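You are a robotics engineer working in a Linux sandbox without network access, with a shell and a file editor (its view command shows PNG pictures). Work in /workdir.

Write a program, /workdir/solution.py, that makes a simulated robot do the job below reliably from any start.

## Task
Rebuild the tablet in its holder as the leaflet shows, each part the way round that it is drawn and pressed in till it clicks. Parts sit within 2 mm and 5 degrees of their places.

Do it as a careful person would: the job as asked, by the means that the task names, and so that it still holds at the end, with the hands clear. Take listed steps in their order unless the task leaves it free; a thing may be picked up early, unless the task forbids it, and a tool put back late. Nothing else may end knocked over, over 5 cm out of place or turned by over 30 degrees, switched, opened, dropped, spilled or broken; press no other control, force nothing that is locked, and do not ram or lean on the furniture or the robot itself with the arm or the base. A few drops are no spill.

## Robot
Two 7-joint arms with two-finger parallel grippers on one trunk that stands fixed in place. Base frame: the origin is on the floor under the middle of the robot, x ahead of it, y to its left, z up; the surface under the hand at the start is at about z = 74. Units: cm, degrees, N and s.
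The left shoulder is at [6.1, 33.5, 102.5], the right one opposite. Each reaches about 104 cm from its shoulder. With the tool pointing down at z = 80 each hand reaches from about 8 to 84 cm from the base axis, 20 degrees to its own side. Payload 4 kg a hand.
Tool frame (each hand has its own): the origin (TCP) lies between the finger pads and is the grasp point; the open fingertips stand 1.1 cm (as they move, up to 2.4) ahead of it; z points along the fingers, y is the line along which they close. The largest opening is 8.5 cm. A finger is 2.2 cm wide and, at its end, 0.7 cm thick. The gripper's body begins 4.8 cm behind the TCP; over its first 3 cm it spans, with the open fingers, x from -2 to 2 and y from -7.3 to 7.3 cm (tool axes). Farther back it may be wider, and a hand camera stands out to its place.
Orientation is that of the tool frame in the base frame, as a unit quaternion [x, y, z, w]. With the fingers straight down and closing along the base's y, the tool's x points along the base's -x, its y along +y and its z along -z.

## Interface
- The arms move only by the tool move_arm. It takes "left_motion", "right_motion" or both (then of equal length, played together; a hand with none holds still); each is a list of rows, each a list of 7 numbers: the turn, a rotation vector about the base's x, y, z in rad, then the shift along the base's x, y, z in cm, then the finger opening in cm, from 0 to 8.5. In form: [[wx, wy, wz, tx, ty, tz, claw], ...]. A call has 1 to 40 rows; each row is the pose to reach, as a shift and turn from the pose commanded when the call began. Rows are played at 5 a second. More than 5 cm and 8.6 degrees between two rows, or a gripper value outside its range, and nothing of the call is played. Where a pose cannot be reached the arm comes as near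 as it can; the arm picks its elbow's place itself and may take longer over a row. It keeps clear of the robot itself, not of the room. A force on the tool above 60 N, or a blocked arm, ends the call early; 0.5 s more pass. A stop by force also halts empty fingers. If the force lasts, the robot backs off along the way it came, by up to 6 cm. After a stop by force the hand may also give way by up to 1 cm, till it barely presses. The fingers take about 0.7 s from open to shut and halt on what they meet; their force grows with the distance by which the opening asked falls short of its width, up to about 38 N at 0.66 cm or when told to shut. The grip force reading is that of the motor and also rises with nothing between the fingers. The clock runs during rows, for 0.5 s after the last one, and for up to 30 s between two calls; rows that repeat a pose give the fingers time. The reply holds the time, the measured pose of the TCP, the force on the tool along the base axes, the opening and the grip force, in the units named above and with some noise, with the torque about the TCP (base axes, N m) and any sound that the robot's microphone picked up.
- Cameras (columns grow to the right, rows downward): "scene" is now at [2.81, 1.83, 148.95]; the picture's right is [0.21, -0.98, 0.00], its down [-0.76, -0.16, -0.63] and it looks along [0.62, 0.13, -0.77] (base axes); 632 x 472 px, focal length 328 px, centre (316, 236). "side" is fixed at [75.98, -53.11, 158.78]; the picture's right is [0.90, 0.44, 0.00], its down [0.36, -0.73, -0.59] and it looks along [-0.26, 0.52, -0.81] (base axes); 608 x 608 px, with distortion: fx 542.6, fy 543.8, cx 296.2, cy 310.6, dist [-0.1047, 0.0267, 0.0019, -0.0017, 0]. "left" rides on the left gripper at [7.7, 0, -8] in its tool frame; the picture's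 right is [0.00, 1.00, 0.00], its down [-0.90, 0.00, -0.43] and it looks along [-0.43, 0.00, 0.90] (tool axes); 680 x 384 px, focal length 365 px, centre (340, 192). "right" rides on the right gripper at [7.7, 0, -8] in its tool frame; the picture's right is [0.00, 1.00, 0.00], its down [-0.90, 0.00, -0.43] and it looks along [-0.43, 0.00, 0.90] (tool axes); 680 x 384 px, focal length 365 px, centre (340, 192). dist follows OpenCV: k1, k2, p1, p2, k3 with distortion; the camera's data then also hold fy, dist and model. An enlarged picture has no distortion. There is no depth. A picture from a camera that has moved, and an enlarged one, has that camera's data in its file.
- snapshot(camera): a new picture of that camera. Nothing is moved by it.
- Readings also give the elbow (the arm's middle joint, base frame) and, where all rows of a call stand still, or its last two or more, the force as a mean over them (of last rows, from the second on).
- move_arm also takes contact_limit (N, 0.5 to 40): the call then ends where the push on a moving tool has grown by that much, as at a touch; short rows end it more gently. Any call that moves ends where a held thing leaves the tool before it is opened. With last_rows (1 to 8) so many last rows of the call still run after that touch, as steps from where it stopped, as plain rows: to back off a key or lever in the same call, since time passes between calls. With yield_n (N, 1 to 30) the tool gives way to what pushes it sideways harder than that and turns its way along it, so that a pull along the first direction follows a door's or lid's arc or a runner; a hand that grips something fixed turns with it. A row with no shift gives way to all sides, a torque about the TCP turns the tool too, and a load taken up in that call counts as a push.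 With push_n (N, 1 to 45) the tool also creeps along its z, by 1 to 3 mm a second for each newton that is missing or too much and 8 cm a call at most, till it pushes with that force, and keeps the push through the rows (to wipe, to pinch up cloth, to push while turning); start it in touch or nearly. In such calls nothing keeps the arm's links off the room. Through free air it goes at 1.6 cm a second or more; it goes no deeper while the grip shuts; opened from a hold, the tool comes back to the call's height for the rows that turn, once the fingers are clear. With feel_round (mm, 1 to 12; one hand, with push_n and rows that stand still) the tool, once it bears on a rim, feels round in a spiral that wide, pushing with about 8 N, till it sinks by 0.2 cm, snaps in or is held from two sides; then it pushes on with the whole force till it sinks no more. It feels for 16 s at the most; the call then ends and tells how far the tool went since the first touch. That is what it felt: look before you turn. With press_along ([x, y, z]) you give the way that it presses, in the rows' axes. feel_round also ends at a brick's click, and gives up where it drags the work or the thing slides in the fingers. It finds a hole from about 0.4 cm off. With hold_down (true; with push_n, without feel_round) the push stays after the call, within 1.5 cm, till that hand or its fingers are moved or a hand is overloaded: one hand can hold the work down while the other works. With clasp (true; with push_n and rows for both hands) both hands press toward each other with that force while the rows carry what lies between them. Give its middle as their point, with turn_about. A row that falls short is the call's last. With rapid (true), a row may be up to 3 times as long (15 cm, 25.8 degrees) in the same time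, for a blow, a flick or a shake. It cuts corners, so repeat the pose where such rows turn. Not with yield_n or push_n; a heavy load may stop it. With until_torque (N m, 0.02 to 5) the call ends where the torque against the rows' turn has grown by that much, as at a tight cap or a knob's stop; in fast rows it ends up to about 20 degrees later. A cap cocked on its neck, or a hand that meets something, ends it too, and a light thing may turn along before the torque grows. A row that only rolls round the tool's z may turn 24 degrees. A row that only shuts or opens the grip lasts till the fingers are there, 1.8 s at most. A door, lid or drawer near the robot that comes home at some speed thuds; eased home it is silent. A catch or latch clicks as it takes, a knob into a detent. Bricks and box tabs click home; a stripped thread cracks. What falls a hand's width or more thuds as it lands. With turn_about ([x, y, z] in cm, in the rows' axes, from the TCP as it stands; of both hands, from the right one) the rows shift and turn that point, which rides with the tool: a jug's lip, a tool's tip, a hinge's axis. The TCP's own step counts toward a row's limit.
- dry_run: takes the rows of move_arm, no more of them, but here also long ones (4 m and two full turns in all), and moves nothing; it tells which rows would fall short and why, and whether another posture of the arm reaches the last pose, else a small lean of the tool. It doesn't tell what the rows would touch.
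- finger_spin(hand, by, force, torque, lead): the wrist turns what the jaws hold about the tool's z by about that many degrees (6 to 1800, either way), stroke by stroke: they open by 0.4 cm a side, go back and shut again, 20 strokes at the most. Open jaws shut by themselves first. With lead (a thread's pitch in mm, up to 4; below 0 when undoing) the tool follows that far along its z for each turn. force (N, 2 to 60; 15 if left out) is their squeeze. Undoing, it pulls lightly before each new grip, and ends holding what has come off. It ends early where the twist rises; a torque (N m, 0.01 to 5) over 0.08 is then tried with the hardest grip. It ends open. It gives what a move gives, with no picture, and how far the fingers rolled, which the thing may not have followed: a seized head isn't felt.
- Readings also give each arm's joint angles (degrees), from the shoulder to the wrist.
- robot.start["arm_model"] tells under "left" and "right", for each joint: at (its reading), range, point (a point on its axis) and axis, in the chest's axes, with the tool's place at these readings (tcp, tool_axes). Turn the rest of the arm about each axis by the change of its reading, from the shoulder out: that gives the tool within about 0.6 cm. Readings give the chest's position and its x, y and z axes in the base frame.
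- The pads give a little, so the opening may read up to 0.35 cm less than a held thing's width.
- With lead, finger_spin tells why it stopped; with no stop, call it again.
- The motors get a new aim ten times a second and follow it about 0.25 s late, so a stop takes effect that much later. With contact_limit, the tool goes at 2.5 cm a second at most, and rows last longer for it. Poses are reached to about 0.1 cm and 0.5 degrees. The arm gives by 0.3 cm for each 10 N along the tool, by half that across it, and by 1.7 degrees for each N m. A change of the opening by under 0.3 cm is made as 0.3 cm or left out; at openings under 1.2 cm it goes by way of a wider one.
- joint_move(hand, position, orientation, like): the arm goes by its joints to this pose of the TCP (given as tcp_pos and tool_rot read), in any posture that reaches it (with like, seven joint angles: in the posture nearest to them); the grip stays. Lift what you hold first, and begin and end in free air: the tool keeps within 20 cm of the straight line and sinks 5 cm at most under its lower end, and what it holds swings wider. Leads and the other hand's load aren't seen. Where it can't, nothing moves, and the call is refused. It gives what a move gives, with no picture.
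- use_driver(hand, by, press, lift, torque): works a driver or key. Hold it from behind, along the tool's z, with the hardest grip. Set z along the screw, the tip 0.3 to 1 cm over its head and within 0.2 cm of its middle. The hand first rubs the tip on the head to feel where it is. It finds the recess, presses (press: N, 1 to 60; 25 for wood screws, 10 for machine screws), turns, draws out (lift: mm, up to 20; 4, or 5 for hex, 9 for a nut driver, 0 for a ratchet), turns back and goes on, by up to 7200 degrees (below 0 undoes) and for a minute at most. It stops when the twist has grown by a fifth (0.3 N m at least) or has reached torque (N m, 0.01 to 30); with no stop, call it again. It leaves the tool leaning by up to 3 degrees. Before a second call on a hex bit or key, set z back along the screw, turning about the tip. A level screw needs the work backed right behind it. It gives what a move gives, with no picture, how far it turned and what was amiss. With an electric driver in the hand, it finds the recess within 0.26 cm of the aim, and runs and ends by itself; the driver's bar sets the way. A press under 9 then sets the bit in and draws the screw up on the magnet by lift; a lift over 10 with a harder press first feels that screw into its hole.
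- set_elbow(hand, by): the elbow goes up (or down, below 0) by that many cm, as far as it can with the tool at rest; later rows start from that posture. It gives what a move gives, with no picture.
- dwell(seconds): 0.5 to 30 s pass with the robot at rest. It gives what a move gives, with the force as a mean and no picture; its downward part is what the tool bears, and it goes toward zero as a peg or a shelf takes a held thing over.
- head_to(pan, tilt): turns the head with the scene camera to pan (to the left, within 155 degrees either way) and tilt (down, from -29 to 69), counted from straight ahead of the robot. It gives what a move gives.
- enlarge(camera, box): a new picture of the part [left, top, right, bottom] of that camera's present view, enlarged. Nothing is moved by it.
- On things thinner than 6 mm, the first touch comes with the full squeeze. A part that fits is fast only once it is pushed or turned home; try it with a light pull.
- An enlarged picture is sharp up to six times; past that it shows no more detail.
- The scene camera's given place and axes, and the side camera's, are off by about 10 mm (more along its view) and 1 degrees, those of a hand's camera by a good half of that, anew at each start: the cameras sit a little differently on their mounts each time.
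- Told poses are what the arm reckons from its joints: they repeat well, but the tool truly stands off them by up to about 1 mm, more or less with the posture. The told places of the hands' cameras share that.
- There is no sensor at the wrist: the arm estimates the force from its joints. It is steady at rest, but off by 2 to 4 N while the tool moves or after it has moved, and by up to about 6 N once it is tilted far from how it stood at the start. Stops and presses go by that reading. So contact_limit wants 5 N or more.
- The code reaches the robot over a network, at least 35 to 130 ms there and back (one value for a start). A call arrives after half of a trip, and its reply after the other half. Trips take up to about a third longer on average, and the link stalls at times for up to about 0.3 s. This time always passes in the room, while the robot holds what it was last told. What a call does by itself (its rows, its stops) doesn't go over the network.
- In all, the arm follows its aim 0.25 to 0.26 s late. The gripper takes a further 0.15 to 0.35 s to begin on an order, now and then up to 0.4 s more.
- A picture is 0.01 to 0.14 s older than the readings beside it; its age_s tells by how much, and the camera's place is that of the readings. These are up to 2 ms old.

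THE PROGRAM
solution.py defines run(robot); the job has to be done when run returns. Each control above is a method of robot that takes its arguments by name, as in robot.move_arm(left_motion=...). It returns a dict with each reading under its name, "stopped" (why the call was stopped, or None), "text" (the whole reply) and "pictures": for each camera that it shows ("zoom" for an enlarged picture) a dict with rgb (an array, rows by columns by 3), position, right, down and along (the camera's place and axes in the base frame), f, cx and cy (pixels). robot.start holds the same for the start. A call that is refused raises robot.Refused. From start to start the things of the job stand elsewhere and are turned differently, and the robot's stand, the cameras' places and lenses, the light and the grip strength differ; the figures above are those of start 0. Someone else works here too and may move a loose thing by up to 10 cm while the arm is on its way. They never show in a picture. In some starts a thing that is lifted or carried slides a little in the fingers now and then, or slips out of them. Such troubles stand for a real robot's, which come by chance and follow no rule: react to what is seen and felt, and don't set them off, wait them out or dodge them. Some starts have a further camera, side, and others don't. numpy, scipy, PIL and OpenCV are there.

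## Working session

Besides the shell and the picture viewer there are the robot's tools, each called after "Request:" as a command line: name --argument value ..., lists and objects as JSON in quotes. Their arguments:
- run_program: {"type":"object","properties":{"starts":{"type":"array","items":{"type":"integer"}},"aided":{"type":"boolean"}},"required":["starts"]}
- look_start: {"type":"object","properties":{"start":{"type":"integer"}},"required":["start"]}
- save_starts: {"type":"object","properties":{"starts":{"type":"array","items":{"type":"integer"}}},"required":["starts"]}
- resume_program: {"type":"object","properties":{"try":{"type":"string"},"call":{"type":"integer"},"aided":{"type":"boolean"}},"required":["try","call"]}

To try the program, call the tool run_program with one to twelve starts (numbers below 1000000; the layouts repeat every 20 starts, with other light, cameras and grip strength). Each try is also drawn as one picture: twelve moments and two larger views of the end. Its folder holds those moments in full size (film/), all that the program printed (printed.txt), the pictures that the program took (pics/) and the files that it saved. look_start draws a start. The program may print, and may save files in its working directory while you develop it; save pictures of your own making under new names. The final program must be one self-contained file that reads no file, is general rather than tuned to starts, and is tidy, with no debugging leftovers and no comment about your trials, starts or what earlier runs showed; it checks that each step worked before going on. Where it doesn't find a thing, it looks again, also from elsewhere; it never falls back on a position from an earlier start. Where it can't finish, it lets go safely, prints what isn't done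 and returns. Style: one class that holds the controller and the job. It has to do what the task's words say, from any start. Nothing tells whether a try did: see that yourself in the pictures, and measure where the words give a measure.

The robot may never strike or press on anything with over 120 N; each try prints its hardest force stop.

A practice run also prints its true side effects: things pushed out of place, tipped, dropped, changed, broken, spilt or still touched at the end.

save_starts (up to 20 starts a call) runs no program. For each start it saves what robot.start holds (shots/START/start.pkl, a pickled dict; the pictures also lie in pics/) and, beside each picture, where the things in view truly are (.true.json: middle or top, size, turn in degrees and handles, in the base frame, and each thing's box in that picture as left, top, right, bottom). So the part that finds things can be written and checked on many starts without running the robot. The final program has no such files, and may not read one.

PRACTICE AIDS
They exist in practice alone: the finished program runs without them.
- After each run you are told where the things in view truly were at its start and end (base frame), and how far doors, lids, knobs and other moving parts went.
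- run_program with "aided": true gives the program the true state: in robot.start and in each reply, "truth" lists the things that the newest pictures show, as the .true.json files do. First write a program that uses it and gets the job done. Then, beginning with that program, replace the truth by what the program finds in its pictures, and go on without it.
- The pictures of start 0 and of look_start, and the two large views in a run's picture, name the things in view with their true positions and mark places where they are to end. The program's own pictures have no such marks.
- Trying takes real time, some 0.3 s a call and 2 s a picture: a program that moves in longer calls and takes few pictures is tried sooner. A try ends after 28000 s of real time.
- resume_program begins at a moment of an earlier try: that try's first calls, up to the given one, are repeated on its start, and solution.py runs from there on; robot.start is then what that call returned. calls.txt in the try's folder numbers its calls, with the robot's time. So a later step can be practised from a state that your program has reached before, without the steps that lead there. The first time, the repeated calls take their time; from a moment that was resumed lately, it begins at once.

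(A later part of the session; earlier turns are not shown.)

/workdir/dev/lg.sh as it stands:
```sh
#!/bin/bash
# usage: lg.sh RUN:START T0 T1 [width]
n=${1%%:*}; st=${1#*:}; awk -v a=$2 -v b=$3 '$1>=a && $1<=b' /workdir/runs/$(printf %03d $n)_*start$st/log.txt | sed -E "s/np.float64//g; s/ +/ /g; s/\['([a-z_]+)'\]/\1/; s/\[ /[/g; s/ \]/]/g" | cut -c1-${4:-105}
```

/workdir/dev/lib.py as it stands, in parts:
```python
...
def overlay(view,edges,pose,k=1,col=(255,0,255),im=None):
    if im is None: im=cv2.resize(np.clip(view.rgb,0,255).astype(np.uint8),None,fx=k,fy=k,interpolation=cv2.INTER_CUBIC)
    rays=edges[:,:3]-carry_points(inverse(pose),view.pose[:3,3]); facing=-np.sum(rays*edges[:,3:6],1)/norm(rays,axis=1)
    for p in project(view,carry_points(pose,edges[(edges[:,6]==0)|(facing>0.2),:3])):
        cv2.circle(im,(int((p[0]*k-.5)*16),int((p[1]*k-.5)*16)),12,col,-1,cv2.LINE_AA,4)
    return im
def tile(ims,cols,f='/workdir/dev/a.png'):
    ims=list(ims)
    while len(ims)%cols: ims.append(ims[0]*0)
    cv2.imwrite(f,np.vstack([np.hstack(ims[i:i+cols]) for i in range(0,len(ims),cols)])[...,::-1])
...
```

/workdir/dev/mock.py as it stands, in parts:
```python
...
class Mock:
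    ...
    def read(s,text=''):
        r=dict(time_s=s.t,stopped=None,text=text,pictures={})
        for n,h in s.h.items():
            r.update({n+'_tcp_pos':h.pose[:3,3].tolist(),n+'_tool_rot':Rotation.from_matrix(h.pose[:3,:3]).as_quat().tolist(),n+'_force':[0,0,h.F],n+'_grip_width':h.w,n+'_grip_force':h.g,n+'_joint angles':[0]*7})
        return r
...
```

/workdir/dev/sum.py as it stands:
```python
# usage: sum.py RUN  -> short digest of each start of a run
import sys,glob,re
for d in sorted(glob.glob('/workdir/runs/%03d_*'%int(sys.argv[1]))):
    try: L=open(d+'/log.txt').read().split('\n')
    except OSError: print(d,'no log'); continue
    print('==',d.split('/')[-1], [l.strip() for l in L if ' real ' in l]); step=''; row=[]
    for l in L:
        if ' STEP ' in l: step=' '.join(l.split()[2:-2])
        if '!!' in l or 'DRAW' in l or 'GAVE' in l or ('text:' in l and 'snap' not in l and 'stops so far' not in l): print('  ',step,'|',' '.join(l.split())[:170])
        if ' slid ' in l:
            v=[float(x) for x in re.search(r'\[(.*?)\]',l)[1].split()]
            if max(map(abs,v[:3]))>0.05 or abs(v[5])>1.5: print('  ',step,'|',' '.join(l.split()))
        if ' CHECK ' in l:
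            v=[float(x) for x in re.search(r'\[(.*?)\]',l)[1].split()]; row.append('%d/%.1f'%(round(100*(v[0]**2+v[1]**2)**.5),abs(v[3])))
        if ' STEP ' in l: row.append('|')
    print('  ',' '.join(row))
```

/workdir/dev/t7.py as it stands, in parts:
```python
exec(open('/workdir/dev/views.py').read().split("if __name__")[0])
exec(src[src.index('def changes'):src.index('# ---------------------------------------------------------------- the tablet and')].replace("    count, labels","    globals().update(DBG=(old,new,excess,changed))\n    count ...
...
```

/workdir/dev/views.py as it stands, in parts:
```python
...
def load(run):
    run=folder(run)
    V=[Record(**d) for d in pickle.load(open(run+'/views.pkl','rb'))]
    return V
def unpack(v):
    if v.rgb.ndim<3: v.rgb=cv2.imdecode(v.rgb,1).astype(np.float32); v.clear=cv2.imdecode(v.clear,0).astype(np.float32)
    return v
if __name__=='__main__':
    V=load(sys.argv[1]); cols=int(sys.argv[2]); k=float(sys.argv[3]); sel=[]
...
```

Request:
run_program --starts '[1,2,3,5,6,7,8,10]' --aided true

```text
start 1: the program ran to its end; ended at 964 s after 678 calls; force stops 0; side effects: none; picture: runs/029_start1/film.png
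truly, at the start (base frame, cm): main board middle [66.3, 23.0, 75.7], turned -91.0 degrees; large camera middle [59.7, -21.0, 75.8], turned -83.0 degrees; small camera middle [56.1, -33.0, 75.8], turned -83.0 degrees; card reader middle [62.6, -37.5, 75.7], turned 13.0 degrees; vibration motor middle [49.6, -28.5, 75.7], turned -78.0 degrees; headphone socket middle [54.1, -22.0, 75.8], turned -77.0 degrees; charging board middle [50.6, -34.0, 75.7], turned -78.0 degrees; antenna module middle [60.7, -26.5, 75.7], turned 10.0 degrees; loudspeaker middle [48.6, -23.0, 75.8], turned -79.0 degrees; loudspeaker middle [51.6, -39.5, 75.8], turned -77.0 degrees; tablet battery middle [57.8, 28.0, 75.7], turned -90.0 degrees; tablet battery middle [57.6, 18.4, 75.7], turned -90.0 degrees; wide shield middle [61.6, -32.0, 75.7], turned 11.0 degrees; small shield middle [57.1, -38.5, 75.7], turned -83.0 degrees; back cover middle [78.3, -28.9, 77.0], turned -114.0 degrees; camera window middle [55.1, -27.5, 75.7], turned -82.0 degrees
truly, at the end (base frame, cm): main board middle [69.2, -2.2, 76.2], turned -90.0 degrees; large camera middle [69.4, 5.0, 76.3], turned -90.0 degrees; small camera middle [69.5, -9.0, 76.2], turned -90.0 degrees; card reader middle [66.9, 5.0, 76.2], turned -90.0 degrees; vibration motor middle [64.5, 5.0, 76.2], turned -79.0 degrees; headphone socket middle [69.5, -11.4, 76.2], turned -89.0 degrees; charging board middle [66.6, -11.2, 76.2], turned -90.0 degrees; antenna module middle [64.1, -11.0, 76.2], turned -90.0 degrees; loudspeaker middle [61.2, -11.0, 76.3], turned -91.0 degrees; loudspeaker middle [61.2, 5.0, 76.3], turned -90.0 degrees; tablet battery middle [63.5, -6.1, 76.2], turned -90.0 degrees; tablet battery middle [63.5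, 0.1, 76.2], turned -90.0 degrees; wide shield middle [69.2, 0.4, 76.3], turned -90.0 degrees; small shield middle [69.2, -3.6, 76.3], turned -90.0 degrees; back cover middle [65.0, -3.0, 76.6], turned -90.0 degrees; camera window middle [69.4, 5.0, 77.0], turned -89.0 degrees
The tablet is rebuilt.

start 2: the program ran to its end; ended at 923 s after 675 calls; force stops 0; side effects: none; picture: runs/029_start2/film.png
truly, at the start (base frame, cm): main board middle [60.8, 27.7, 75.7], turned -87.0 degrees; large camera middle [58.1, -18.1, 75.8], turned -100.0 degrees; small camera middle [51.1, -28.5, 75.8], turned -100.0 degrees; card reader middle [56.0, -34.8, 75.7], turned -4.0 degrees; vibration motor middle [46.3, -22.2, 75.7], turned -96.0 degrees; headphone socket middle [52.6, -17.4, 75.8], turned -95.0 degrees; charging board middle [45.6, -27.8, 75.7], turned -96.0 degrees; antenna module middle [57.4, -23.7, 75.7], turned -8.0 degrees; loudspeaker middle [47.0, -16.7, 75.8], turned -96.0 degrees; loudspeaker middle [44.9, -33.3, 75.8], turned -94.0 degrees; tablet battery middle [52.0, 32.1, 75.7], turned -86.0 degrees; tablet battery middle [52.4, 22.5, 75.7], turned -86.0 degrees; wide shield middle [56.7, -29.2, 75.7], turned -7.0 degrees; small shield middle [50.4, -34.1, 75.7], turned -100.0 degrees; back cover middle [82.1, -26.7, 77.0], turned -102.0 degrees; camera window middle [51.9, -23.0, 75.7], turned -100.0 degrees
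truly, at the end (base frame, cm): main board middle [64.2, 2.8, 76.2], turned -90.0 degrees; large camera middle [64.4, 10.0, 76.3], turned -91.0 degrees; small camera middle [64.5, -4.0, 76.2], turned -90.0 degrees; card reader middle [61.9, 10.0, 76.2], turned -91.0 degrees; vibration motor middle [59.5, 10.0, 76.2], turned -100.0 degrees; headphone socket middle [64.5, -6.4, 76.2], turned -90.0 degrees; charging board middle [61.6, -6.2, 76.2], turned -91.0 degrees; antenna module middle [59.1, -6.0, 76.2], turned -90.0 degrees; loudspeaker middle [56.2, -6.0, 76.3], turned -90.0 degrees; loudspeaker middle [56.2, 10.0, 76.3], turned -90.0 degrees; wide shield middle [64.2, 5.4, 76.3], turned -90.0 degrees; small shield middle [64.2, 1.4, 76.3], turned -90.0 degrees; back cover middle [60.0, 2.0, 76.6], turned -90.0 degrees; camera window middle [64.4, 10.0, 77.0], turned -91.0 degrees; stand plate middle [57.8, 2.0, 77.0], turned -90.0 degrees; parts board middle [52.6, 27.3, 74.7], turned -87.0 degrees
The tablet is rebuilt.

start 3: the program ran to its end; ended at 1002 s after 706 calls; force stops 0; side effects: none; picture: runs/029_start3/film.png
truly, at the start (base frame, cm): main board middle [68.0, 34.2, 75.7], turned -115.0 degrees; large camera middle [71.6, -17.3, 75.8], turned -115.0 degrees; small camera middle [62.2, -25.6, 75.8], turned -115.0 degrees; card reader middle [65.3, -32.9, 75.7], turned -19.0 degrees; vibration motor middle [59.1, -18.3, 75.7], turned -110.0 degrees; headphone socket middle [66.4, -15.2, 75.8], turned -109.0 degrees; charging board middle [57.0, -23.5, 75.7], turned -110.0 degrees; antenna module middle [69.5, -22.5, 75.7], turned -23.0 degrees; loudspeaker middle [61.2, -13.1, 75.8], turned -111.0 degrees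; loudspeaker middle [54.9, -28.7, 75.8], turned -109.0 degrees; tablet battery middle [62.3, 42.2, 75.7], turned -114.0 degrees; tablet battery middle [58.2, 33.6, 75.7], turned -114.0 degrees; wide shield middle [67.4, -27.7, 75.7], turned -21.0 degrees; small shield middle [60.1, -30.8, 75.7], turned -115.0 degrees; back cover middle [86.9, -15.6, 77.0], turned -90.0 degrees; camera window middle [64.3, -20.4, 75.7], turned -115.0 degrees
truly, at the end (base frame, cm): main board middle [69.2, 7.8, 76.2], turned -90.0 degrees; large camera middle [69.4, 15.0, 76.3], turned -90.0 degrees; small camera middle [69.5, 1.0, 76.2], turned -90.0 degrees; card reader middle [66.9, 15.0, 76.2], turned -90.0 degrees; vibration motor middle [64.5, 15.0, 76.2], turned -111.0 degrees; headphone socket middle [69.5, -1.4, 76.2], turned -90.0 degrees; charging board middle [66.6, -1.2, 76.2], turned -89.0 degrees; antenna module middle [64.1, -1.0, 76.2], turned -89.0 degrees; loudspeaker middle [61.2, -1.0, 76.3], turned -90.0 degrees; loudspeaker middle [61.2, 15.0, 76.3], turned -90.0 degrees; tablet battery middle [63.5, 3.9, 76.2], turned -90.0 degrees; tablet battery middle [63.5, 10.1, 76.2], turned -90.0 degrees; wide shield middle [69.2, 10.4, 76.3], turned -90.0 degrees; small shield middle [69.2, 6.4, 76.3], turned -90.0 degrees; back cover middle [65.0, 7.0, 76.6], turned -90.0 degrees; camera window middle [69.5, 15.0, 77.0], turned -90.0 degrees
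antenna: it does not sit right in its place
The tablet is rebuilt.

start 5: the program ran to its end; ended at 959 s after 671 calls; force stops 0; side effects: none; picture: runs/029_start5/film.png
truly, at the start (base frame, cm): main board middle [72.8, 27.2, 75.7], turned -88.0 degrees; large camera middle [68.2, -21.5, 75.8], turned -91.0 degrees; small camera middle [62.9, -32.8, 75.8], turned -92.0 degrees; card reader middle [68.6, -38.3, 75.7], turned 4.0 degrees; vibration motor middle [57.2, -27.4, 75.7], turned -87.0 degrees; headphone socket middle [62.6, -21.6, 75.8], turned -86.0 degrees; charging board middle [57.3, -33.0, 75.7], turned -87.0 degrees; antenna module middle [68.4, -27.1, 75.7], turned 1.0 degrees; loudspeaker middle [57.0, -21.8, 75.8], turned -88.0 degrees; loudspeaker middle [57.4, -38.6, 75.8], turned -85.0 degrees; tablet battery middle [64.0, 31.8, 75.7], turned -87.0 degrees; tablet battery middle [64.3, 22.2, 75.7], turned -87.0 degrees; wide shield middle [68.5, -32.7, 75.7], turned 2.0 degrees; small shield middle [63.0, -38.4, 75.7], turned -92.0 degrees; back cover middle [85.6, -28.1, 77.0], turned -85.0 degrees; camera window middle [62.8, -27.2, 75.7], turned -91.0 degrees
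truly, at the end (base frame, cm): main board middle [69.2, -2.2, 76.2], turned -90.0 degrees; large camera middle [69.4, 5.0, 76.3], turned -90.0 degrees; small camera middle [69.5, -9.0, 76.2], turned -92.0 degrees; card reader middle [66.9, 5.0, 76.2], turned -90.0 degrees; vibration motor middle [64.5, 5.0, 76.2], turned -10.0 degrees; headphone socket middle [69.5, -11.4, 76.2], turned -91.0 degrees; charging board middle [66.6, -11.2, 76.2], turned -89.0 degrees; antenna module middle [64.1, -11.0, 76.2], turned -90.0 degrees; loudspeaker middle [61.2, -11.0, 76.3], turned -91.0 degrees; loudspeaker middle [61.2, 5.0, 76.3], turned -89.0 degrees; tablet battery middle [63.5, -6.1, 76.2], turned -90.0 degrees; tablet battery middle [63.5, 0.1, 76.2], turned -90.0 degrees; wide shield middle [69.2, 0.4, 76.3], turned -90.0 degrees; small shield middle [69.2, -3.6, 76.3], turned -90.0 degrees; back cover middle [65.0, -3.0, 76.6], turned -90.0 degrees; camera window middle [69.4, 5.0, 77.0], turned -90.0 degrees
The tablet is rebuilt.

start 6: the program ran to its end; ended at 1095 s after 752 calls; force stops 0; side effects: none; picture: runs/029_start6/film.png
truly, at the start (base frame, cm): main board middle [77.4, 39.7, 75.7], turned -81.0 degrees; large camera middle [73.0, -11.7, 75.8], turned -125.0 degrees; small camera middle [62.2, -18.2, 75.8], turned -126.0 degrees; card reader middle [63.9, -25.9, 75.7], turned -29.0 degrees; vibration motor middle [60.5, -10.5, 75.7], turned -121.0 degrees; headphone socket middle [68.2, -8.7, 75.8], turned -120.0 degrees; charging board middle [57.5, -15.2, 75.7], turned -121.0 degrees; antenna module middle [70.0, -16.5, 75.7], turned -33.0 degrees; loudspeaker middle [63.5, -5.7, 75.8], turned -122.0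 degrees; loudspeaker middle [54.5, -19.9, 75.8], turned -119.0 degrees; tablet battery middle [68.2, 43.1, 75.7], turned -80.0 degrees; tablet battery middle [69.6, 33.6, 75.7], turned -80.0 degrees; wide shield middle [67.0, -21.2, 75.7], turned -32.0 degrees; small shield middle [59.2, -22.9, 75.7], turned -125.0 degrees; back cover middle [96.5, -13.5, 77.0], turned -114.0 degrees; camera window middle [65.2, -13.5, 75.7], turned -125.0 degrees
truly, at the end (base frame, cm): main board middle [74.2, 12.8, 76.2], turned -90.0 degrees; large camera middle [74.4, 20.0, 76.3], turned -90.0 degrees; small camera middle [74.5, 6.0, 76.2], turned -91.0 degrees; card reader middle [71.9, 20.0, 76.2], turned -90.0 degrees; vibration motor middle [69.5, 20.0, 76.2], turned -122.0 degrees; headphone socket middle [74.5, 3.6, 76.2], turned -89.0 degrees; charging board middle [71.6, 3.8, 76.2], turned -92.0 degrees; antenna module middle [69.1, 4.0, 76.2], turned -90.0 degrees; loudspeaker middle [66.2, 4.0, 76.3], turned -90.0 degrees; loudspeaker middle [66.2, 20.0, 76.3], turned -90.0 degrees; tablet battery middle [68.5, 8.9, 76.2], turned -90.0 degrees; tablet battery middle [68.5, 15.1, 76.2], turned -90.0 degrees; wide shield middle [74.2, 15.4, 76.3], turned -90.0 degrees; small shield middle [74.2, 11.4, 76.3], turned -90.0 degrees; back cover middle [70.0, 12.0, 76.6], turned -90.0 degrees; camera window middle [74.4, 20.0, 77.0], turned -90.0 degrees
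The tablet is rebuilt.

start 7: the program ran to its end; ended at 936 s after 670 calls; force stops 0; side effects: none; picture: runs/029_start7/film.png
truly, at the start (base frame, cm): main board middle [72.1, 28.0, 75.7], turned -94.0 degrees; large camera middle [57.4, -18.7, 75.8], turned -61.0 degrees; small camera middle [58.4, -31.2, 75.8], turned -62.0 degrees; card reader middle [66.1, -33.0, 75.7], turned 35.0 degrees; vibration motor middle [50.7, -29.3, 75.7], turned -57.0 degrees; headphone socket middle [52.6, -21.6, 75.8], turned -56.0 degrees; charging board middle [53.7, -34.1, 75.7], turned -57.0 degrees; antenna module middle [60.3, -23.5, 75.7], turned 31.0 degrees; loudspeaker middle [47.8, -24.5, 75.8], turned -58.0 degrees; loudspeaker middle [56.6, -38.9, 75.8], turned -55.0 degrees; tablet battery middle [63.9, 33.4, 75.7], turned -92.0 degrees; tablet battery middle [63.3, 23.8, 75.7], turned -92.0 degrees; wide shield middle [63.2, -28.3, 75.7], turned 32.0 degrees; small shield middle [61.4, -36.0, 75.7], turned -61.0 degrees; back cover middle [85.7, -23.4, 77.0], turned -73.0 degrees; camera window middle [55.5, -26.4, 75.7], turned -61.0 degrees
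truly, at the end (base frame, cm): main board middle [64.2, 2.8, 76.2], turned -90.0 degrees; large camera middle [64.4, 10.0, 76.3], turned -90.0 degrees; small camera middle [64.5, -4.0, 76.2], turned -90.0 degrees; card reader middle [61.9, 10.0, 76.2], turned -91.0 degrees; vibration motor middle [59.5, 10.0, 76.2], turned -54.0 degrees; headphone socket middle [64.5, -6.4, 76.2], turned -90.0 degrees; charging board middle [61.6, -6.2, 76.2], turned -91.0 degrees; antenna module middle [59.1, -6.0, 76.2], turned -90.0 degrees; loudspeaker middle [56.2, -6.0, 76.3], turned -90.0 degrees; loudspeaker middle [56.2, 10.0, 76.3], turned -90.0 degrees; tablet battery middle [58.5, -1.1, 76.2], turned -90.0 degrees; tablet battery middle [58.5, 5.1, 76.2], turned -90.0 degrees; wide shield middle [64.2, 5.4, 76.3], turned -90.0 degrees; small shield middle [64.2, 1.4, 76.3], turned -90.0 degrees; back cover middle [60.0, 2.0, 76.6], turned -90.0 degrees; camera window middle [64.5, 10.0, 77.0], turned -90.0 degrees
The tablet is rebuilt.

start 8: the program ran to its end; ended at 958 s after 676 calls; force stops 0; side effects: none; picture: runs/029_start8/film.png
truly, at the start (base frame, cm): main board middle [73.4, 26.0, 75.7], turned -88.0 degrees; large camera middle [63.3, -27.5, 75.8], turned -109.0 degrees; small camera middle [54.8, -36.7, 75.8], turned -109.0 degrees; card reader middle [58.6, -43.7, 75.7], turned -13.0 degrees; vibration motor middle [50.9, -29.8, 75.7], turned -104.0 degrees; headphone socket middle [57.9, -26.0, 75.8], turned -104.0 degrees; charging board middle [49.4, -35.2, 75.7], turned -105.0 degrees; antenna module middle [61.7, -32.9, 75.7], turned -17.0 degrees; loudspeaker middle [52.5, -24.4, 75.8], turned -105.0 degrees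; loudspeaker middle [47.8, -40.5, 75.8], turned -103.0 degrees; tablet battery middle [64.6, 30.5, 75.7], turned -87.0 degrees; tablet battery middle [64.9, 21.0, 75.7], turned -86.0 degrees; wide shield middle [60.2, -38.3, 75.7], turned -15.0 degrees; small shield middle [53.2, -42.1, 75.7], turned -109.0 degrees; back cover middle [80.7, -30.1, 77.0], turned -102.0 degrees; camera window middle [56.3, -31.3, 75.7], turned -109.0 degrees
truly, at the end (base frame, cm): main board middle [64.2, -2.2, 76.2], turned -90.0 degrees; large camera middle [64.4, 5.0, 76.3], turned -90.0 degrees; card reader middle [61.9, 5.0, 76.2], turned -90.0 degrees; vibration motor middle [59.5, 5.0, 76.2], turned -85.0 degrees; headphone socket middle [64.5, -11.4, 76.2], turned -89.0 degrees; charging board middle [61.6, -11.2, 76.2], turned -91.0 degrees; antenna module middle [59.1, -11.0, 76.2], turned -91.0 degrees; loudspeaker middle [56.2, 5.0, 76.3], turned -91.0 degrees; loudspeaker middle [56.2, -11.0, 76.3], turned -90.0 degrees; tablet battery middle [58.5, -6.1, 76.2], turned -90.0 degrees; tablet battery middle [58.5, 0.1, 76.2], turned -90.0 degrees; wide shield middle [64.2, 0.4, 76.3], turned -90.0 degrees; small shield middle [64.2, -3.6, 76.3], turned -90.0 degrees; back cover middle [60.0, -3.0, 76.6], turned -90.0 degrees; camera window middle [64.4, 5.1, 77.0], turned -88.0 degrees; stand plate middle [57.8, -3.0, 77.0], turned -90.0 degrees
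small shield: it does not sit right in its place
The tablet is rebuilt.

start 10: the program ran to its end; ended at 1378 s after 891 calls; force stops 0; side effects: none; picture: runs/029_start10/film.png
truly, at the start (base frame, cm): main board middle [73.3, 40.0, 75.7], turned -84.0 degrees; large camera middle [60.0, -6.9, 75.8], turned -70.0 degrees; small camera middle [59.1, -19.4, 75.8], turned -71.0 degrees; card reader middle [66.4, -22.5, 75.7], turned 25.0 degrees; vibration motor middle [51.8, -16.3, 75.7], turned -66.0 degrees; headphone socket middle [54.9, -9.0, 75.8], turned -65.0 degrees; charging board middle [53.9, -21.5, 75.7], turned -66.0 degrees; antenna module middle [62.2, -12.1, 75.7], turned 22.0 degrees; loudspeaker middle [49.7, -11.1, 75.8], turned -67.0 degrees; loudspeaker middle [56.0, -26.7, 75.8], turned -65.0 degrees; tablet battery middle [64.2, 43.9, 75.7], turned -83.0 degrees; tablet battery middle [65.2, 34.4, 75.7], turned -83.0 degrees; wide shield middle [64.3, -17.3, 75.7], turned 23.0 degrees; small shield middle [61.2, -24.6, 75.7], turned -71.0 degrees; back cover middle [83.3, -9.5, 77.0], turned -85.0 degrees; camera window middle [57.0, -14.2, 75.7], turned -70.0 degrees
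truly, at the end (base frame, cm): main board middle [64.2, 12.8, 76.2], turned -90.0 degrees; large camera middle [64.4, 20.0, 76.3], turned -90.0 degrees; small camera middle [64.5, 6.0, 76.2], turned -90.0 degrees; card reader middle [66.4, -22.5, 75.7], turned 25.0 degrees; vibration motor middle [59.5, 20.0, 76.2], turned -46.0 degrees; headphone socket middle [64.5, 3.6, 76.2], turned -91.0 degrees; charging board middle [61.6, 3.8, 76.2], turned -91.0 degrees; antenna module middle [59.1, 4.0, 76.2], turned -90.0 degrees; loudspeaker middle [56.2, 4.0, 76.3], turned -90.0 degrees; loudspeaker middle [56.2, 20.0, 76.3], turned -90.0 degrees; tablet battery middle [58.5, 8.9, 76.2], turned -90.0 degrees; tablet battery middle [58.5, 15.1, 76.2], turned -90.0 degrees; wide shield middle [64.2, 15.4, 76.3], turned -90.0 degrees; small shield middle [64.2, 11.4, 76.3], turned -90.0 degrees; back cover middle [60.0, 12.0, 76.6], turned -90.0 degrees; camera window middle [64.4, 20.1, 77.0], turned -89.0 degrees
card reader: it is out of reach
card reader: it does not lie flat where it was seen
card reader: it does not lie flat where it was seen
card reader: it had to be drawn clear
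card reader: it does not lie flat where it was seen
card reader: -0.019999999999999962 is not a number from 0 to 8.5
card reader: it had to be drawn clear
card reader: it does not lie flat where it was seen
card reader: there is no room for the fingers
card reader: it had to be drawn clear
card reader: the grip missed it
card reader: there is no room for the fingers
card reader: it had to be drawn clear
card reader: it does not lie flat where it was seen
GAVE UP card reader
The tablet is rebuilt.
```

```bash
cd /workdir && python3 dev/sum.py 29 | cut -c1-260 | grep -v "card reader |" | head -70; grep -v "err \[" runs/029_start10/log.txt | sed -n '/STEP 6/,/STEP 7/p' | sed -E 's/ +/ /g; s/\[ /[/g; s/array//' | cut -c1-200 | head -40
```

```text
== 029_start1 ['964.0 real 1100.253098487854 cpu 62.375767828 views 204']
   2 small shield | 263.3 DRAW
   8 charging board | 520.1 slid [-0.01 0.06 0. -0. -0. 0. ] match 0.83 w 2.01
   14 back cover | 839.0 DRAW
   14 back cover | 852.3 text: ['heard: pop']
   | 2/0.2 1/0.1 | 6/0.2 1/0.2 | 19/2.5 9/0.3 15/0.2 | 4/0.2 1/0.2 | 6/0.1 2/0.1 | 1/0.0 1/0.0 | 4/3.6 5/0.0 1/0.2 | 2/0.3 1/0.0 | 4/0.6 3/0.4 | 3/0.8 2/0.8 | 8/0.4 2/0.3 | 2/0.7 2/0.6 | 8/0.4 2/0.3 | 5/0.3 1/0.5 | 18/0.8 14/0.1 9/0.6 | 4/0.2 1/0.2 | 3/0.4 6/0
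== 029_start10 ['1377.7 real 1308.775974035263 cpu 95.313256557 views 280']
   4 small camera | 347.8 !! play the right arm stopped: stopped in row 6 (right hand): the force on the tool changed by as much as was asked; the commanded pose now lies on the row's line, 
   4 small camera | 352.0 DRAW
   14 back cover | 1256.9 DRAW
   14 back cover | 1269.9 text: ['heard: pop']
   | 6/0.5 2/0.2 | 9/0.8 3/0.5 | 4/0.1 3/0.3 | 3/0.4 4/0.3 | 14/1.1 6/0.0 1/0.1 | 9/0.0 4/0.0 | | 10/0.4 1/0.3 | 6/0.6 2/0.3 | 3/1.1 3/0.8 | 3/0.0 3/0.1 | 4/0.0 2/0.1 | 7/0.1 1/0.0 | 1/0.3 1/0.3 | 39/0.4 4/0.5 6/0.0 | 4/1.1 1/0.7 | 6/1.0 2/0.7
== 029_start2 ['923.3 real 1037.582203388214 cpu 63.976215354 views 203']
   9 headphone socket | 527.9 !! play the right arm stopped: stopped in row 5 (right hand): the force on the tool changed by as much as was asked; the commanded pose now lies on the row's line, 
   9 headphone socket | 531.9 DRAW
   9 headphone socket | 539.6 DRAW
   12 battery | 676.7 text: ['heard: pop']
   13 battery | 717.6 text: ['heard: pop']
   14 back cover | 806.2 DRAW
   14 back cover | 816.5 text: ['heard: pop']
   | 4/0.3 4/0.2 | 7/0.6 3/0.0 | 12/0.3 11/0.2 | 10/1.0 4/1.1 | 2/0.2 1/0.3 | 1/0.0 0/0.0 | 1/0.8 2/0.6 | 6/0.1 1/0.0 | 7/1.5 4/0.3 | 6/15.9 2/6.8 5/0.3 2/0.2 | 5/0.5 1/0.4 | 6/0.1 2/0.0 | 2/0.7 1/0.3 | 4/1.0 2/0.1 | 25/0.1 10/0.7 4/0.1 | 4/0.2 3/0.2 | 4/1.1 6
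== 029_start3 ['1001.8 real 1077.1105926036835 cpu 62.527747841 views 213']
   1 wide shield | 194.0 slid [-0. 0.06 -0. 0. 0. 0.36] match 0.99 w 3.4
   7 antenna | 535.1 !! fit_part it does not sit right in its place
   14 back cover | 880.3 DRAW
   14 back cover | 892.2 text: ['heard: pop']
   | 3/0.1 3/0.1 | 1/0.4 3/0.5 | 3/0.2 1/0.1 | 5/0.2 4/0.1 | 5/0.0 3/0.1 | 4/0.1 1/0.0 | 3/0.3 1/0.3 | 2/0.7 36/0.8 1/0.7 | 1/1.3 5/0.5 | 2/0.0 1/0.2 | 3/0.1 4/0.1 | 5/0.0 3/0.1 | 0/0.4 2/0.3 | 4/0.2 1/0.2 | 8/0.7 2/0.2 8/0.1 | 1/0.1 4/0.1 | 5/0.2 8/0.3
== 029_start5 ['959.0 real 1069.9498405456543 cpu 67.62681203 views 208']
   14 back cover | 829.3 DRAW
   | 6/0.1 3/0.1 | 1/0.5 1/0.2 | 3/0.4 1/0.1 | 6/0.5 5/0.0 | 4/1.2 3/1.2 | 5/0.0 1/0.0 | 3/0.0 2/0.0 | 2/0.4 1/0.3 | 1/1.1 2/1.1 | 4/0.8 4/0.5 | 7/0.9 2/0.7 | 2/0.4 0/0.4 | 4/0.0 1/0.1 | 2/0.3 3/0.2 | 26/0.7 7/0.3 9/0.5 | 5/0.1 2/0.0 | 6/0.2 7/0.3
== 029_start6 ['1095.5 real 1168.231481552124 cpu 63.34111044 views 222']
   8 charging board | 653.3 DRAW
   14 back cover | 982.3 DRAW
   | 4/0.0 3/0.1 | 2/0.2 2/0.2 | 1/0.0 0/0.0 | 8/0.1 8/0.3 | 2/0.8 1/0.9 | 2/0.0 2/0.0 | 1/0.3 1/0.2 | 3/0.6 1/0.5 | 5/4.4 1/1.1 2/0.1 | 4/0.5 5/0.9 | 5/0.0 2/0.1 | 1/0.0 2/0.0 | 5/0.1 1/0.1 | 1/0.6 1/0.4 | 25/0.2 5/0.2 4/0.3 | 5/0.1 2/0.1 | 10/0.7 6/0.6
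== 029_start7 ['935.7 real 1046.3730356693268 cpu 63.545187792 views 204']
   2 small shield | 235.7 slid [-0.13 0.01 -0. -0. 0. 0.28] match 0.99 w 2.0
   2 small shield | 252.6 DRAW
   13 battery | 732.0 text: ['heard: pop']
   14 back cover | 825.0 DRAW
   14 back cover | 832.6 DRAW
   | 4/0.4 4/0.2 | 2/0.1 3/0.1 | 17/0.2 4/0.3 6/0.1 | 3/0.2 4/0.1 | 6/0.4 2/0.1 | 0/0.0 1/0.1 | 3/0.7 1/1.1 | 2/0.1 1/0.2 | 4/1.1 3/1.3 | 2/0.3 4/0.1 | 1/0.1 0/0.2 | 1/0.2 0/0.2 | 4/0.3 1/0.1 | 4/0.5 1/0.0 | 38/0.3 6/0.8 7/0.1 4/0.1 | 4/0.0 4/0.1 | 7/0.4 5/0.3
== 029_start8 ['957.8 real 1095.325535774231 cpu 69.52329539 views 213']
   2 small shield | 269.8 !! fit_part it does not sit right in its place
   8 charging board | 512.8 slid [-0.01 0.1 0. -0. -0. 0.29] match 0.84 w 1.92
   10 loudspeaker | 617.7 text: ['heard: pop']
   13 battery | 746.9 text: ['heard: pop']
   16 camera window | 931.3 DRAW
   16 camera window | 939.9 DRAW
   | 1/0.3 4/0.3 | 1/0.2 2/0.2 | 1/0.3 25/0.1 20/0.2 | 4/0.0 2/0.1 | 2/0.3 1/0.4 | 4/0.1 2/0.0 | 4/0.3 0/0.3 | 6/1.2 1/1.2 | 1/0.6 4/0.7 | 3/0.9 1/1.0 | 6/2.0 2/1.0 | 1/0.2 1/0.2 | 4/0.3 2/0.3 | 2/1.0 1/0.1 | 10/0.4 6/0.5 | 3/0.5 4/0.4 | 69/2.7 37/0.7 10/2.1 5
 414.5 STEP 6 card reader call 280
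 422.3 PLAN card reader None
 424.8 RELAY [-4. -16. -1.95 0. 0. 0. ]
 424.8 PLAN card reader None
 424.8 PLAN card reader ('left', 'cost 2.9', 'w', np.float64(1.43), 'post', ([-0. , -0. , -0. , 90.29]))
 424.8 !! fit_part it is out of reach
 439.8 changes [(1.4, [67.0, 4.2]), (0.4, [66.3, 18.4]), (0.3, [57.1, 1.4]), (0.2, [65.8, 1.8]), (0.2, [67.3, 13.6]), (0.1, [67.3, 21.3])]
 451.9 RECOGNISE [66.95 4.36 74.31] ('EDGE', ([66.12, 4.07, 74.33, 0. , 0. , -89.71])) truth [([66.4, -22.5, 75.7], 25.0, 0)]
 457.0 !! fit_part it does not lie flat where it was seen
 469.0 changes [(0.5, [66.3, 18.5]), (0.3, [53.9, 17.0]), (0.2, [67.1, 2.6]), (0.2, [62.7, 1.8]), (0.1, [67.3, 21.2]), (0.0, [67.3, 8.2])]
 480.4 RECOGNISE [66.99 2.76 74.31] ('EDGE', ([66.28, 3.71, 75.93, -0. , -0. , -90.05])) truth [([66.4, -22.5, 75.7], 25.0, 0)]
 484.1 measured [63.87 4.03 76.9 8.14 -7.93 -89.42] z-floor 0.92 match 0.81
 486.8 RELAY [-4. -16. -1.95 0. 0. 0. ]
 486.8 PLAN card reader ('left', 'cost 0.7', 'w', np.float64(0.28), 'post', ([-0. , -0. , -0. , 90.29]))
 493.0 !! fit_part it does not lie flat where it was seen
 505.5 changes [(0.1, [61.9, 1.9]), (0.0, [67.3, 21.4]), (0.0, [66.3, 13.7]), (0.0, [66.3, 12.8])]
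 516.9 RECOGNISE [66.28 3.71 76.31] ('EDGE', ([66.27, 5.75, 76.35, 0. , 0. , -89.7 ])) truth [([66.4, -22.5, 75.7], 25.0, 0)]
 527.5 DRAW
 527.5 DRAG [66.27 5.75 77.78]
 527.5 !! fit_part it had to be drawn clear
 538.8 changes [(1.5, [66.7, 19.5]), (0.3, [67.3, 13.7]), (0.1, [65.9, 1.8]), (0.1, [67.4, 21.3]), (0.1, [61.3, 1.9]), (0.0, [62.7, 18.0])]
 550.0 RECOGNISE [66.67 20.14 74.31] ('EDGE', ([66.23, 19.54, 75.94, 0. , 0. , -89.81])) truth [([66.4, -22.5, 75.7], 25.0, 0)]
 553.6 measured [63.72 22.16 75.23 3.48 9.88 1.8 ] z-floor -0.74 match 0.84
 556.0 RELAY [-4. -16. -1.95 0. 0. 0. ]
 556.0 PLAN card reader ('left', 'cost 2.5', 'w', np.float64(2.23), 'post', ([-0. , -0. , -0. , 0.29]))
 562.2 !! fit_part it does not lie flat where it was seen
 573.5 changes [(1.4, [66.8, 19.9]), (0.2, [62.7, 1.8])]
 584.8 RECOGNISE [66.77 20.59 74.31] ('EDGE', ([66.25, 20.49, 75.95, 0. , 0. , -89.25])) truth [([66.4, -22.5, 75.7], 25.0, 0)]
 588.4 measured [64.17 21.96 76.89 -1.24 4.42 0.62] z-floor 0.91 match 0.79
 590.8 RELAY [-4. -16. -1.95 0. 0. 0. ]
 590.8 PLAN card reader ('left', 'cost 1.6', 'w', np.float64(0.28), 'post', ([-0. , -0. , -0. , 90.29]))
 595.5 measured [64.51 22.09 75.62 -1.26 4.41 0.16] z-floor -0.36 match 0.91
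 611.3 changes [(0.3, [66.4, 21.3]), (0.2, [62.6, 1.8]), (0.2, [66.4, 18.6]), (0.0, [62.4, 31.2]), (0.0, [53.1, 21.6]), (0.0, [67.5, 18.9])]
 622.6 RECOGNISE [66.45 20.91 76.31] ('EDGE', ([66.28, 20.17, 77.11, 0. , 0. , -89.73])) truth [([66.4, -22.5, 75.7], 25.0, 0)]
 632.4 DRAW
 632.4 DRAG [66.28 20.17 78.54]
 632.4 !! fit_part it had to be drawn clear
 643.6 changes [(2.3, [66.9, 5.5]), (1.8, [66.9, 19.4]), (0.3, [53.9, 8.8]), (0.1, [67.2, 13.7]), (0.1, [67.0, 10.1]), (0.1, [66.0, 2.2])]
 654.7 RECOGNISE [66.79 20.12 74.31] ('EDGE', ([66.08, 20.57, 74.37, 0. , 0. , -89.38])) truth [([66.4, -22.5, 75.7], 25.0, 0)]
 658.8 !! fit_part it does not lie flat where it was seen
```

```bash
cd /workdir && python3 - <<'E'
exec(open('/workdir/dev/views.py').read().split("if __name__")[0])
ims=[]
def add(run,t0,t1,word):
    for v in load(run):
        if t0<=v.t<=t1 and word in v.tag:
            unpack(v); im=v.rgb.astype(np.uint8).copy()
            overlay(v,v.best[0],v.best[1],1,im=im); im=cv2.resize(im,None,fx=.6,fy=.6,interpolation=cv2.INTER_AREA)
            cv2.putText(im,run+' '+v.tag+' %.2f'%v.best[2],(3,14),0,0.45,(255,255,0),1); ims.append(im)
add('29:8',250,275,'sight'); add('29:1',255,280,'sight'); add('29:3',525,540,'sight'); add('29:8',920,945,'sight')
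print(len(ims)); tile(ims[:15],3)
E
```

```text
16
```

View /workdir/dev/a.png

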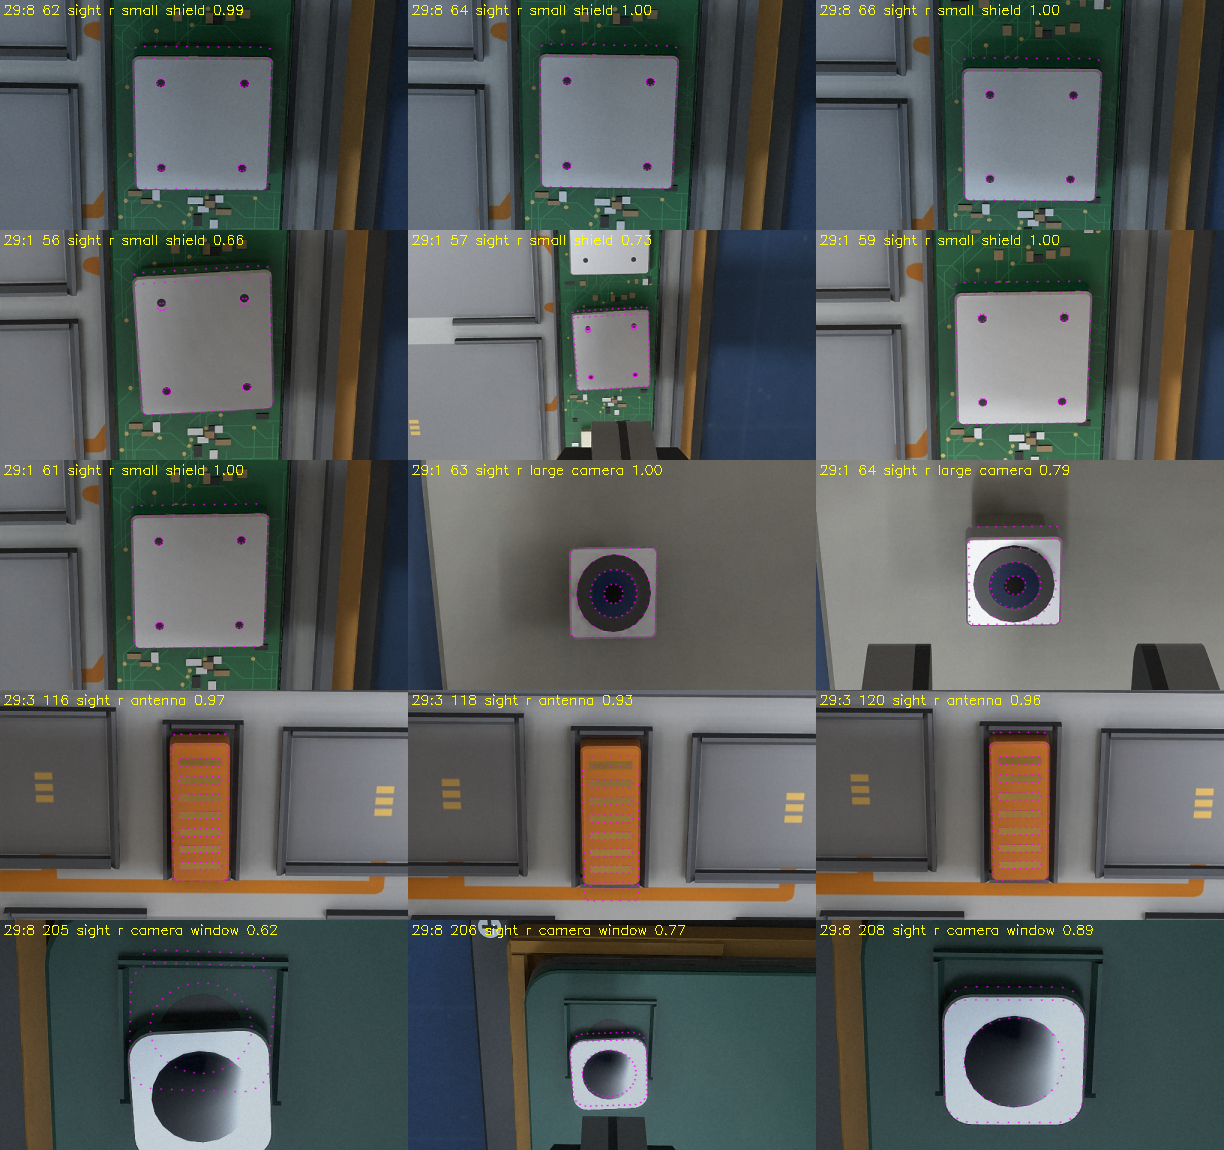

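```bash
cd /workdir && dev/lg.sh 29:8 905 935 130 | grep -v coverfit | grep -v truth; echo; dev/lg.sh 29:2 510 533 130; echo;  dev/lg.sh 29:10 338 353 130; python3 - <<'E'
exec(open('/workdir/dev/views.py').read().split("if __name__")[0])
ims=[]
def add(run,t0,t1,word=''):
    for v in load(run):
        if t0<=v.t<=t1 and word in v.tag:
            unpack(v); im=v.rgb.astype(np.uint8).copy()
            if hasattr(v,'best'): overlay(v,v.best[0],v.best[1],1,im=im)
            im=cv2.resize(im,None,fx=.6,fy=.6,interpolation=cv2.INTER_AREA)
            cv2.putText(im,run+' '+v.tag+' %.2f'%getattr(v,'best',[0]*3)[2],(3,14),0,0.45,(255,255,0),1); ims.append(im)
add('29:8',910,920); add('29:2',514,524); add('29:10',335,344)
print(len(ims)); tile(ims[:15],3)
E
```

```text
 906.8 feel r err [0.01 -0.09 0.] F [0.4 -0.3 -1.6] w 2.84 0.0 q [-4 45 -10 94 10 42 -29]
 908.8 pick r err [0.01 -0.09 0.] F [0.5 -0.4 -1.7] w 2.0 18.2 q [-4 45 -10 94 10 42 -29]
 910.4 pick r err [0.01 0.01 0.03] F [-1. -0.2 -1.7] w 2.0 18.7 q [-4 43 -10 93 10 45 -29]
 910.4 held [0.02 -0.1 -0. 0.08 0.13 2.71] match 0.93 w 2.0
 914.2 set_down r err [0.03 -0.05 0.03] F [-0.4 -0.9 -0.9] w 2.0 18.3 q [30 69 -11 33 11 79 -39]
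 914.2 slid [0. 0. 0. -0. 0. 0.54] match 0.87 w 2.0
 914.2 refresh r back cover [0.04 0.02 0.06 -0.51] holder match 1.00
 915.7 set_down r err [0.02 -0.07 0.03] F [0.6 0.5 -0.3] w 2.0 18.2 q [30 69 -11 34 11 78 -39]
 917.3 set_down r err [-0.04 -0.01 -0.08] F [-0.9 1. -0.5] w 2.0 18.3 q [30 70 -11 34 11 78 -39]
 918.7 release r err [-0. -0.02 0.02] F [0.8 0.8 -1.6] w 2.32 0.0 q [30 70 -11 34 11 77 -40]
 921.1 lift r err [0.02 -0.03 -0.06] F [1.2 0.6 0.] w 2.32 0.0 q [30 67 -11 30 10 83 -39]
 922.1 hover r err [0.01 0. -0.05] F [0.6 -0.2 -0.7] w 0.0 38.8 q [30 67 -11 31 11 83 -36]
 922.1 refresh r back cover [-0.01 -0.12 -0.04 -0.08] holder match 0.99
 922.1 CHECK [0. -0.69 -0.02 2.73] match 0.77
 923.8 draw r err [-0.05 -0.07 -0.08] F [0.5 -0.9 -1.1] w 0.0 38.3 q [30 65 -12 35 11 80 -34]
 925.8 draw r err [0.01 -0.01 0.03] F [-0.6 0. -2.5] w 0.0 38.8 q [30 67 -12 37 11 76 -35]
 927.4 feel r err [0.11 0.03 0.41] F [0.3 -1.4 3.8] w 0.0 40.8 q [30 68 -11 38 11 75 -35]
 929.4 draw r err [-0.07 0.09 0.41] F [-2.8 -1.5 4.1] w 0.0 40.5 q [30 69 -11 35 10 77 -36]
 931.3 lift r err [0. 0.01 0.05] F [-1.5 0.8 -2.3] w 0.0 38.5 q [30 66 -11 32 10 82 -36]
 931.3 DRAW
 932.4 hover r err [0.01 0.03 0.01] F [-1.4 0.7 -1.8] w 0.0 38.9 q [30 67 -11 31 10 83 -36]
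 932.4 refresh r back cover [-0.04 0.09 0. -0.15] holder match 0.99
 932.4 CHECK [-0.01 -0.37 -0. 0.66] match 0.89
 933.8 draw r err [0.08 0. -0.02] F [0.4 0.3 -1.8] w 0.0 39.3 q [30 67 -11 32 10 82 -36]
 935.0 draw r err [0.04 -0.07 0.06] F [-1.3 0.5 -1.6] w 0.0 39.3 q [30 68 -11 35 10 77 -36]

 511.1 feel r err [-0.02 0.04 -0.02] F [-0.2 -0.3 -0.8] w 2.43 0.0 q [8 45 -17 96 18 42 -38]
 512.9 pick r err [-0.02 0.05 -0.01] F [-0.3 -0.2 -0.7] w 1.6 17.7 q [8 45 -17 96 18 42 -38]
 514.1 pick r err [0.07 0.03 0.01] F [-0.4 -1.1 -1.] w 1.6 17.9 q [7 43 -18 95 17 44 -38]
 514.1 held [0.09 0.06 0.01 0.03 0.25 0.42] match 0.98 w 1.6
 516.5 set_down r err [0.02 0.08 -0.01] F [-0.7 -2.1 -0.2] w 1.6 17.8 q [17 60 -19 56 18 66 -34]
 516.5 slid [0. 0. -0. 0. -0. 0.1] match 0.97 w 1.6
 516.5 refresh r tablet [0.06 0. 0.01 0.11] holder [0.02 0.02 0.2] match 1.00
 517.9 set_down r err [0.02 -0. -0.03] F [-1.2 -0.1 -1.1] w 1.6 17.8 q [17 61 -19 56 18 66 -34]
 519.5 set_down r err [0.05 -0. -0.06] F [-0.7 -0.8 -1.7] w 1.6 17.4 q [17 61 -19 56 18 65 -34]
 520.9 release r err [0.08 0.01 -0.03] F [-1. -0.7 -2.] w 1.94 0.1 q [17 61 -19 56 18 65 -34]
 522.4 lift r err [0.03 0.09 0.08] F [0.8 -1.6 -2.5] w 1.94 0.1 q [17 58 -19 54 17 70 -34]
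 523.4 hover r err [0.01 0.03 0.] F [-2.4 -0.7 -2.5] w 0.0 36.6 q [17 58 -19 54 17 70 -33]
 523.4 refresh r tablet [0.03 -0.04 0.01 -0.11] holder [0.06 -0.02 0.09] match 0.97
 523.4 CHECK [0.01 -0.06 -0.02 15.86] match 0.97
 525.0 draw r err [0.06 -0.01 0.] F [-0.6 -0.7 -3.6] w 0.0 36.2 q [16 58 -22 54 20 70 -18]
 526.1 draw r err [0.04 0.01 -0.05] F [-1.9 -1.3 -1.9] w 0.0 36.3 q [16 61 -21 56 20 66 -19]
 527.9 !! play the right arm stopped: stopped in row 5 (right hand): the force on the tool changed by as much as was asked; the co
 527.9 feel r err [0. 0. 0.] F [-0.7 -0.3 0.8] w 0.0 38.3 q [16 61 -21 57 20 65 -19]
 528.8 draw r err [0.07 0.05 0.24] F [-0.2 0.2 3.8] w 0.0 38.9 q [16 61 -21 57 20 65 -19]
 530.4 draw r err [0.11 -0.05 0.24] F [-1.4 -2. 3.7] w 0.0 38.9 q [17 61 -17 57 17 64 -33]
 531.9 lift r err [0.02 0.01 0.03] F [-0.6 -1.3 -0.1] w 0.0 36.5 q [17 57 -18 55 16 69 -32]
 531.9 DRAW
 532.9 hover r err [0.01 -0.02 0.] F [0.6 -1.3 -0.4] w 0.0 36.7 q [17 58 -18 55 16 69 -32]
 532.9 refresh r tablet [-0.01 0. 0.01 -0.07] holder [0.04 -0.02 0.02] match 0.97
 532.9 CHECK [0. -0.02 -0.01 -6.79] match 0.97

 339.2 set_down r err [-0.04 0.01 0.02] F [-2.4 0.9 -0.9] w 1.0 25.1 q [33 70 -4 32 3 77 -34]
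 340.6 release r err [-0.04 0.01 0.02] F [-2.3 0.9 -0.8] w 1.33 0.1 q [33 70 -4 32 3 77 -34]
 342.2 lift r err [0.02 0.03 0.05] F [0. 0.4 -2.] w 1.33 0.1 q [33 68 -4 28 3 83 -34]
 343.2 hover r err [-0.02 0.06 -0.02] F [-0.2 0.5 -1.5] w 0.0 33.6 q [33 69 -4 27 3 84 -34]
 343.2 refresh r tablet [0.01 -0.05 0. -0.07] holder [-0.03 0.02 0.12] match 0.97
 343.2 CHECK [-0.01 -0.14 -0.2 1.09] match 0.78
 344.7 draw r err [0.02 0.06 -0.03] F [-0.4 -0.3 -1.2] w 0.0 33.1 q [33 69 -4 27 3 84 -33]
 345.9 draw r err [-0. 0.06 0.01] F [-0.5 1.4 0.1] w 0.0 33.2 q [33 70 -4 30 3 80 -33]
 347.8 !! play the right arm stopped: stopped in row 6 (right hand): the force on the tool changed by as much as was asked; the co
 347.8 feel r err [0. 0. 0.] F [-0.8 0.6 2.5] w 0.0 33.0 q [33 71 -4 31 3 78 -33]
 348.8 draw r err [0.06 0.03 0.23] F [-1.8 -0.1 6.] w 0.0 33.3 q [33 70 -4 31 3 78 -33]
 350.2 draw r err [-0.06 0.01 0.23] F [-2.8 0.2 6.] w 0.0 32.9 q [33 70 -3 32 3 78 -34]
 352.0 lift r err [0.06 0.03 0.06] F [-0.5 0.9 -1.1] w 0.0 33.8 q [33 69 -3 27 3 84 -34]
 352.0 DRAW
 353.0 hover r err [0.12 0.03 0.03] F [-1.9 0. -0.4] w 0.0 33.8 q [33 69 -3 27 3 84 -34]
 353.0 refresh r tablet [-0.04 0.02 -0.01 0.02] holder [-0.06 0.04 0.13] match 0.96
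 353.0 CHECK [0.06 0.01 0.01 -0.] match 0.79
10
```

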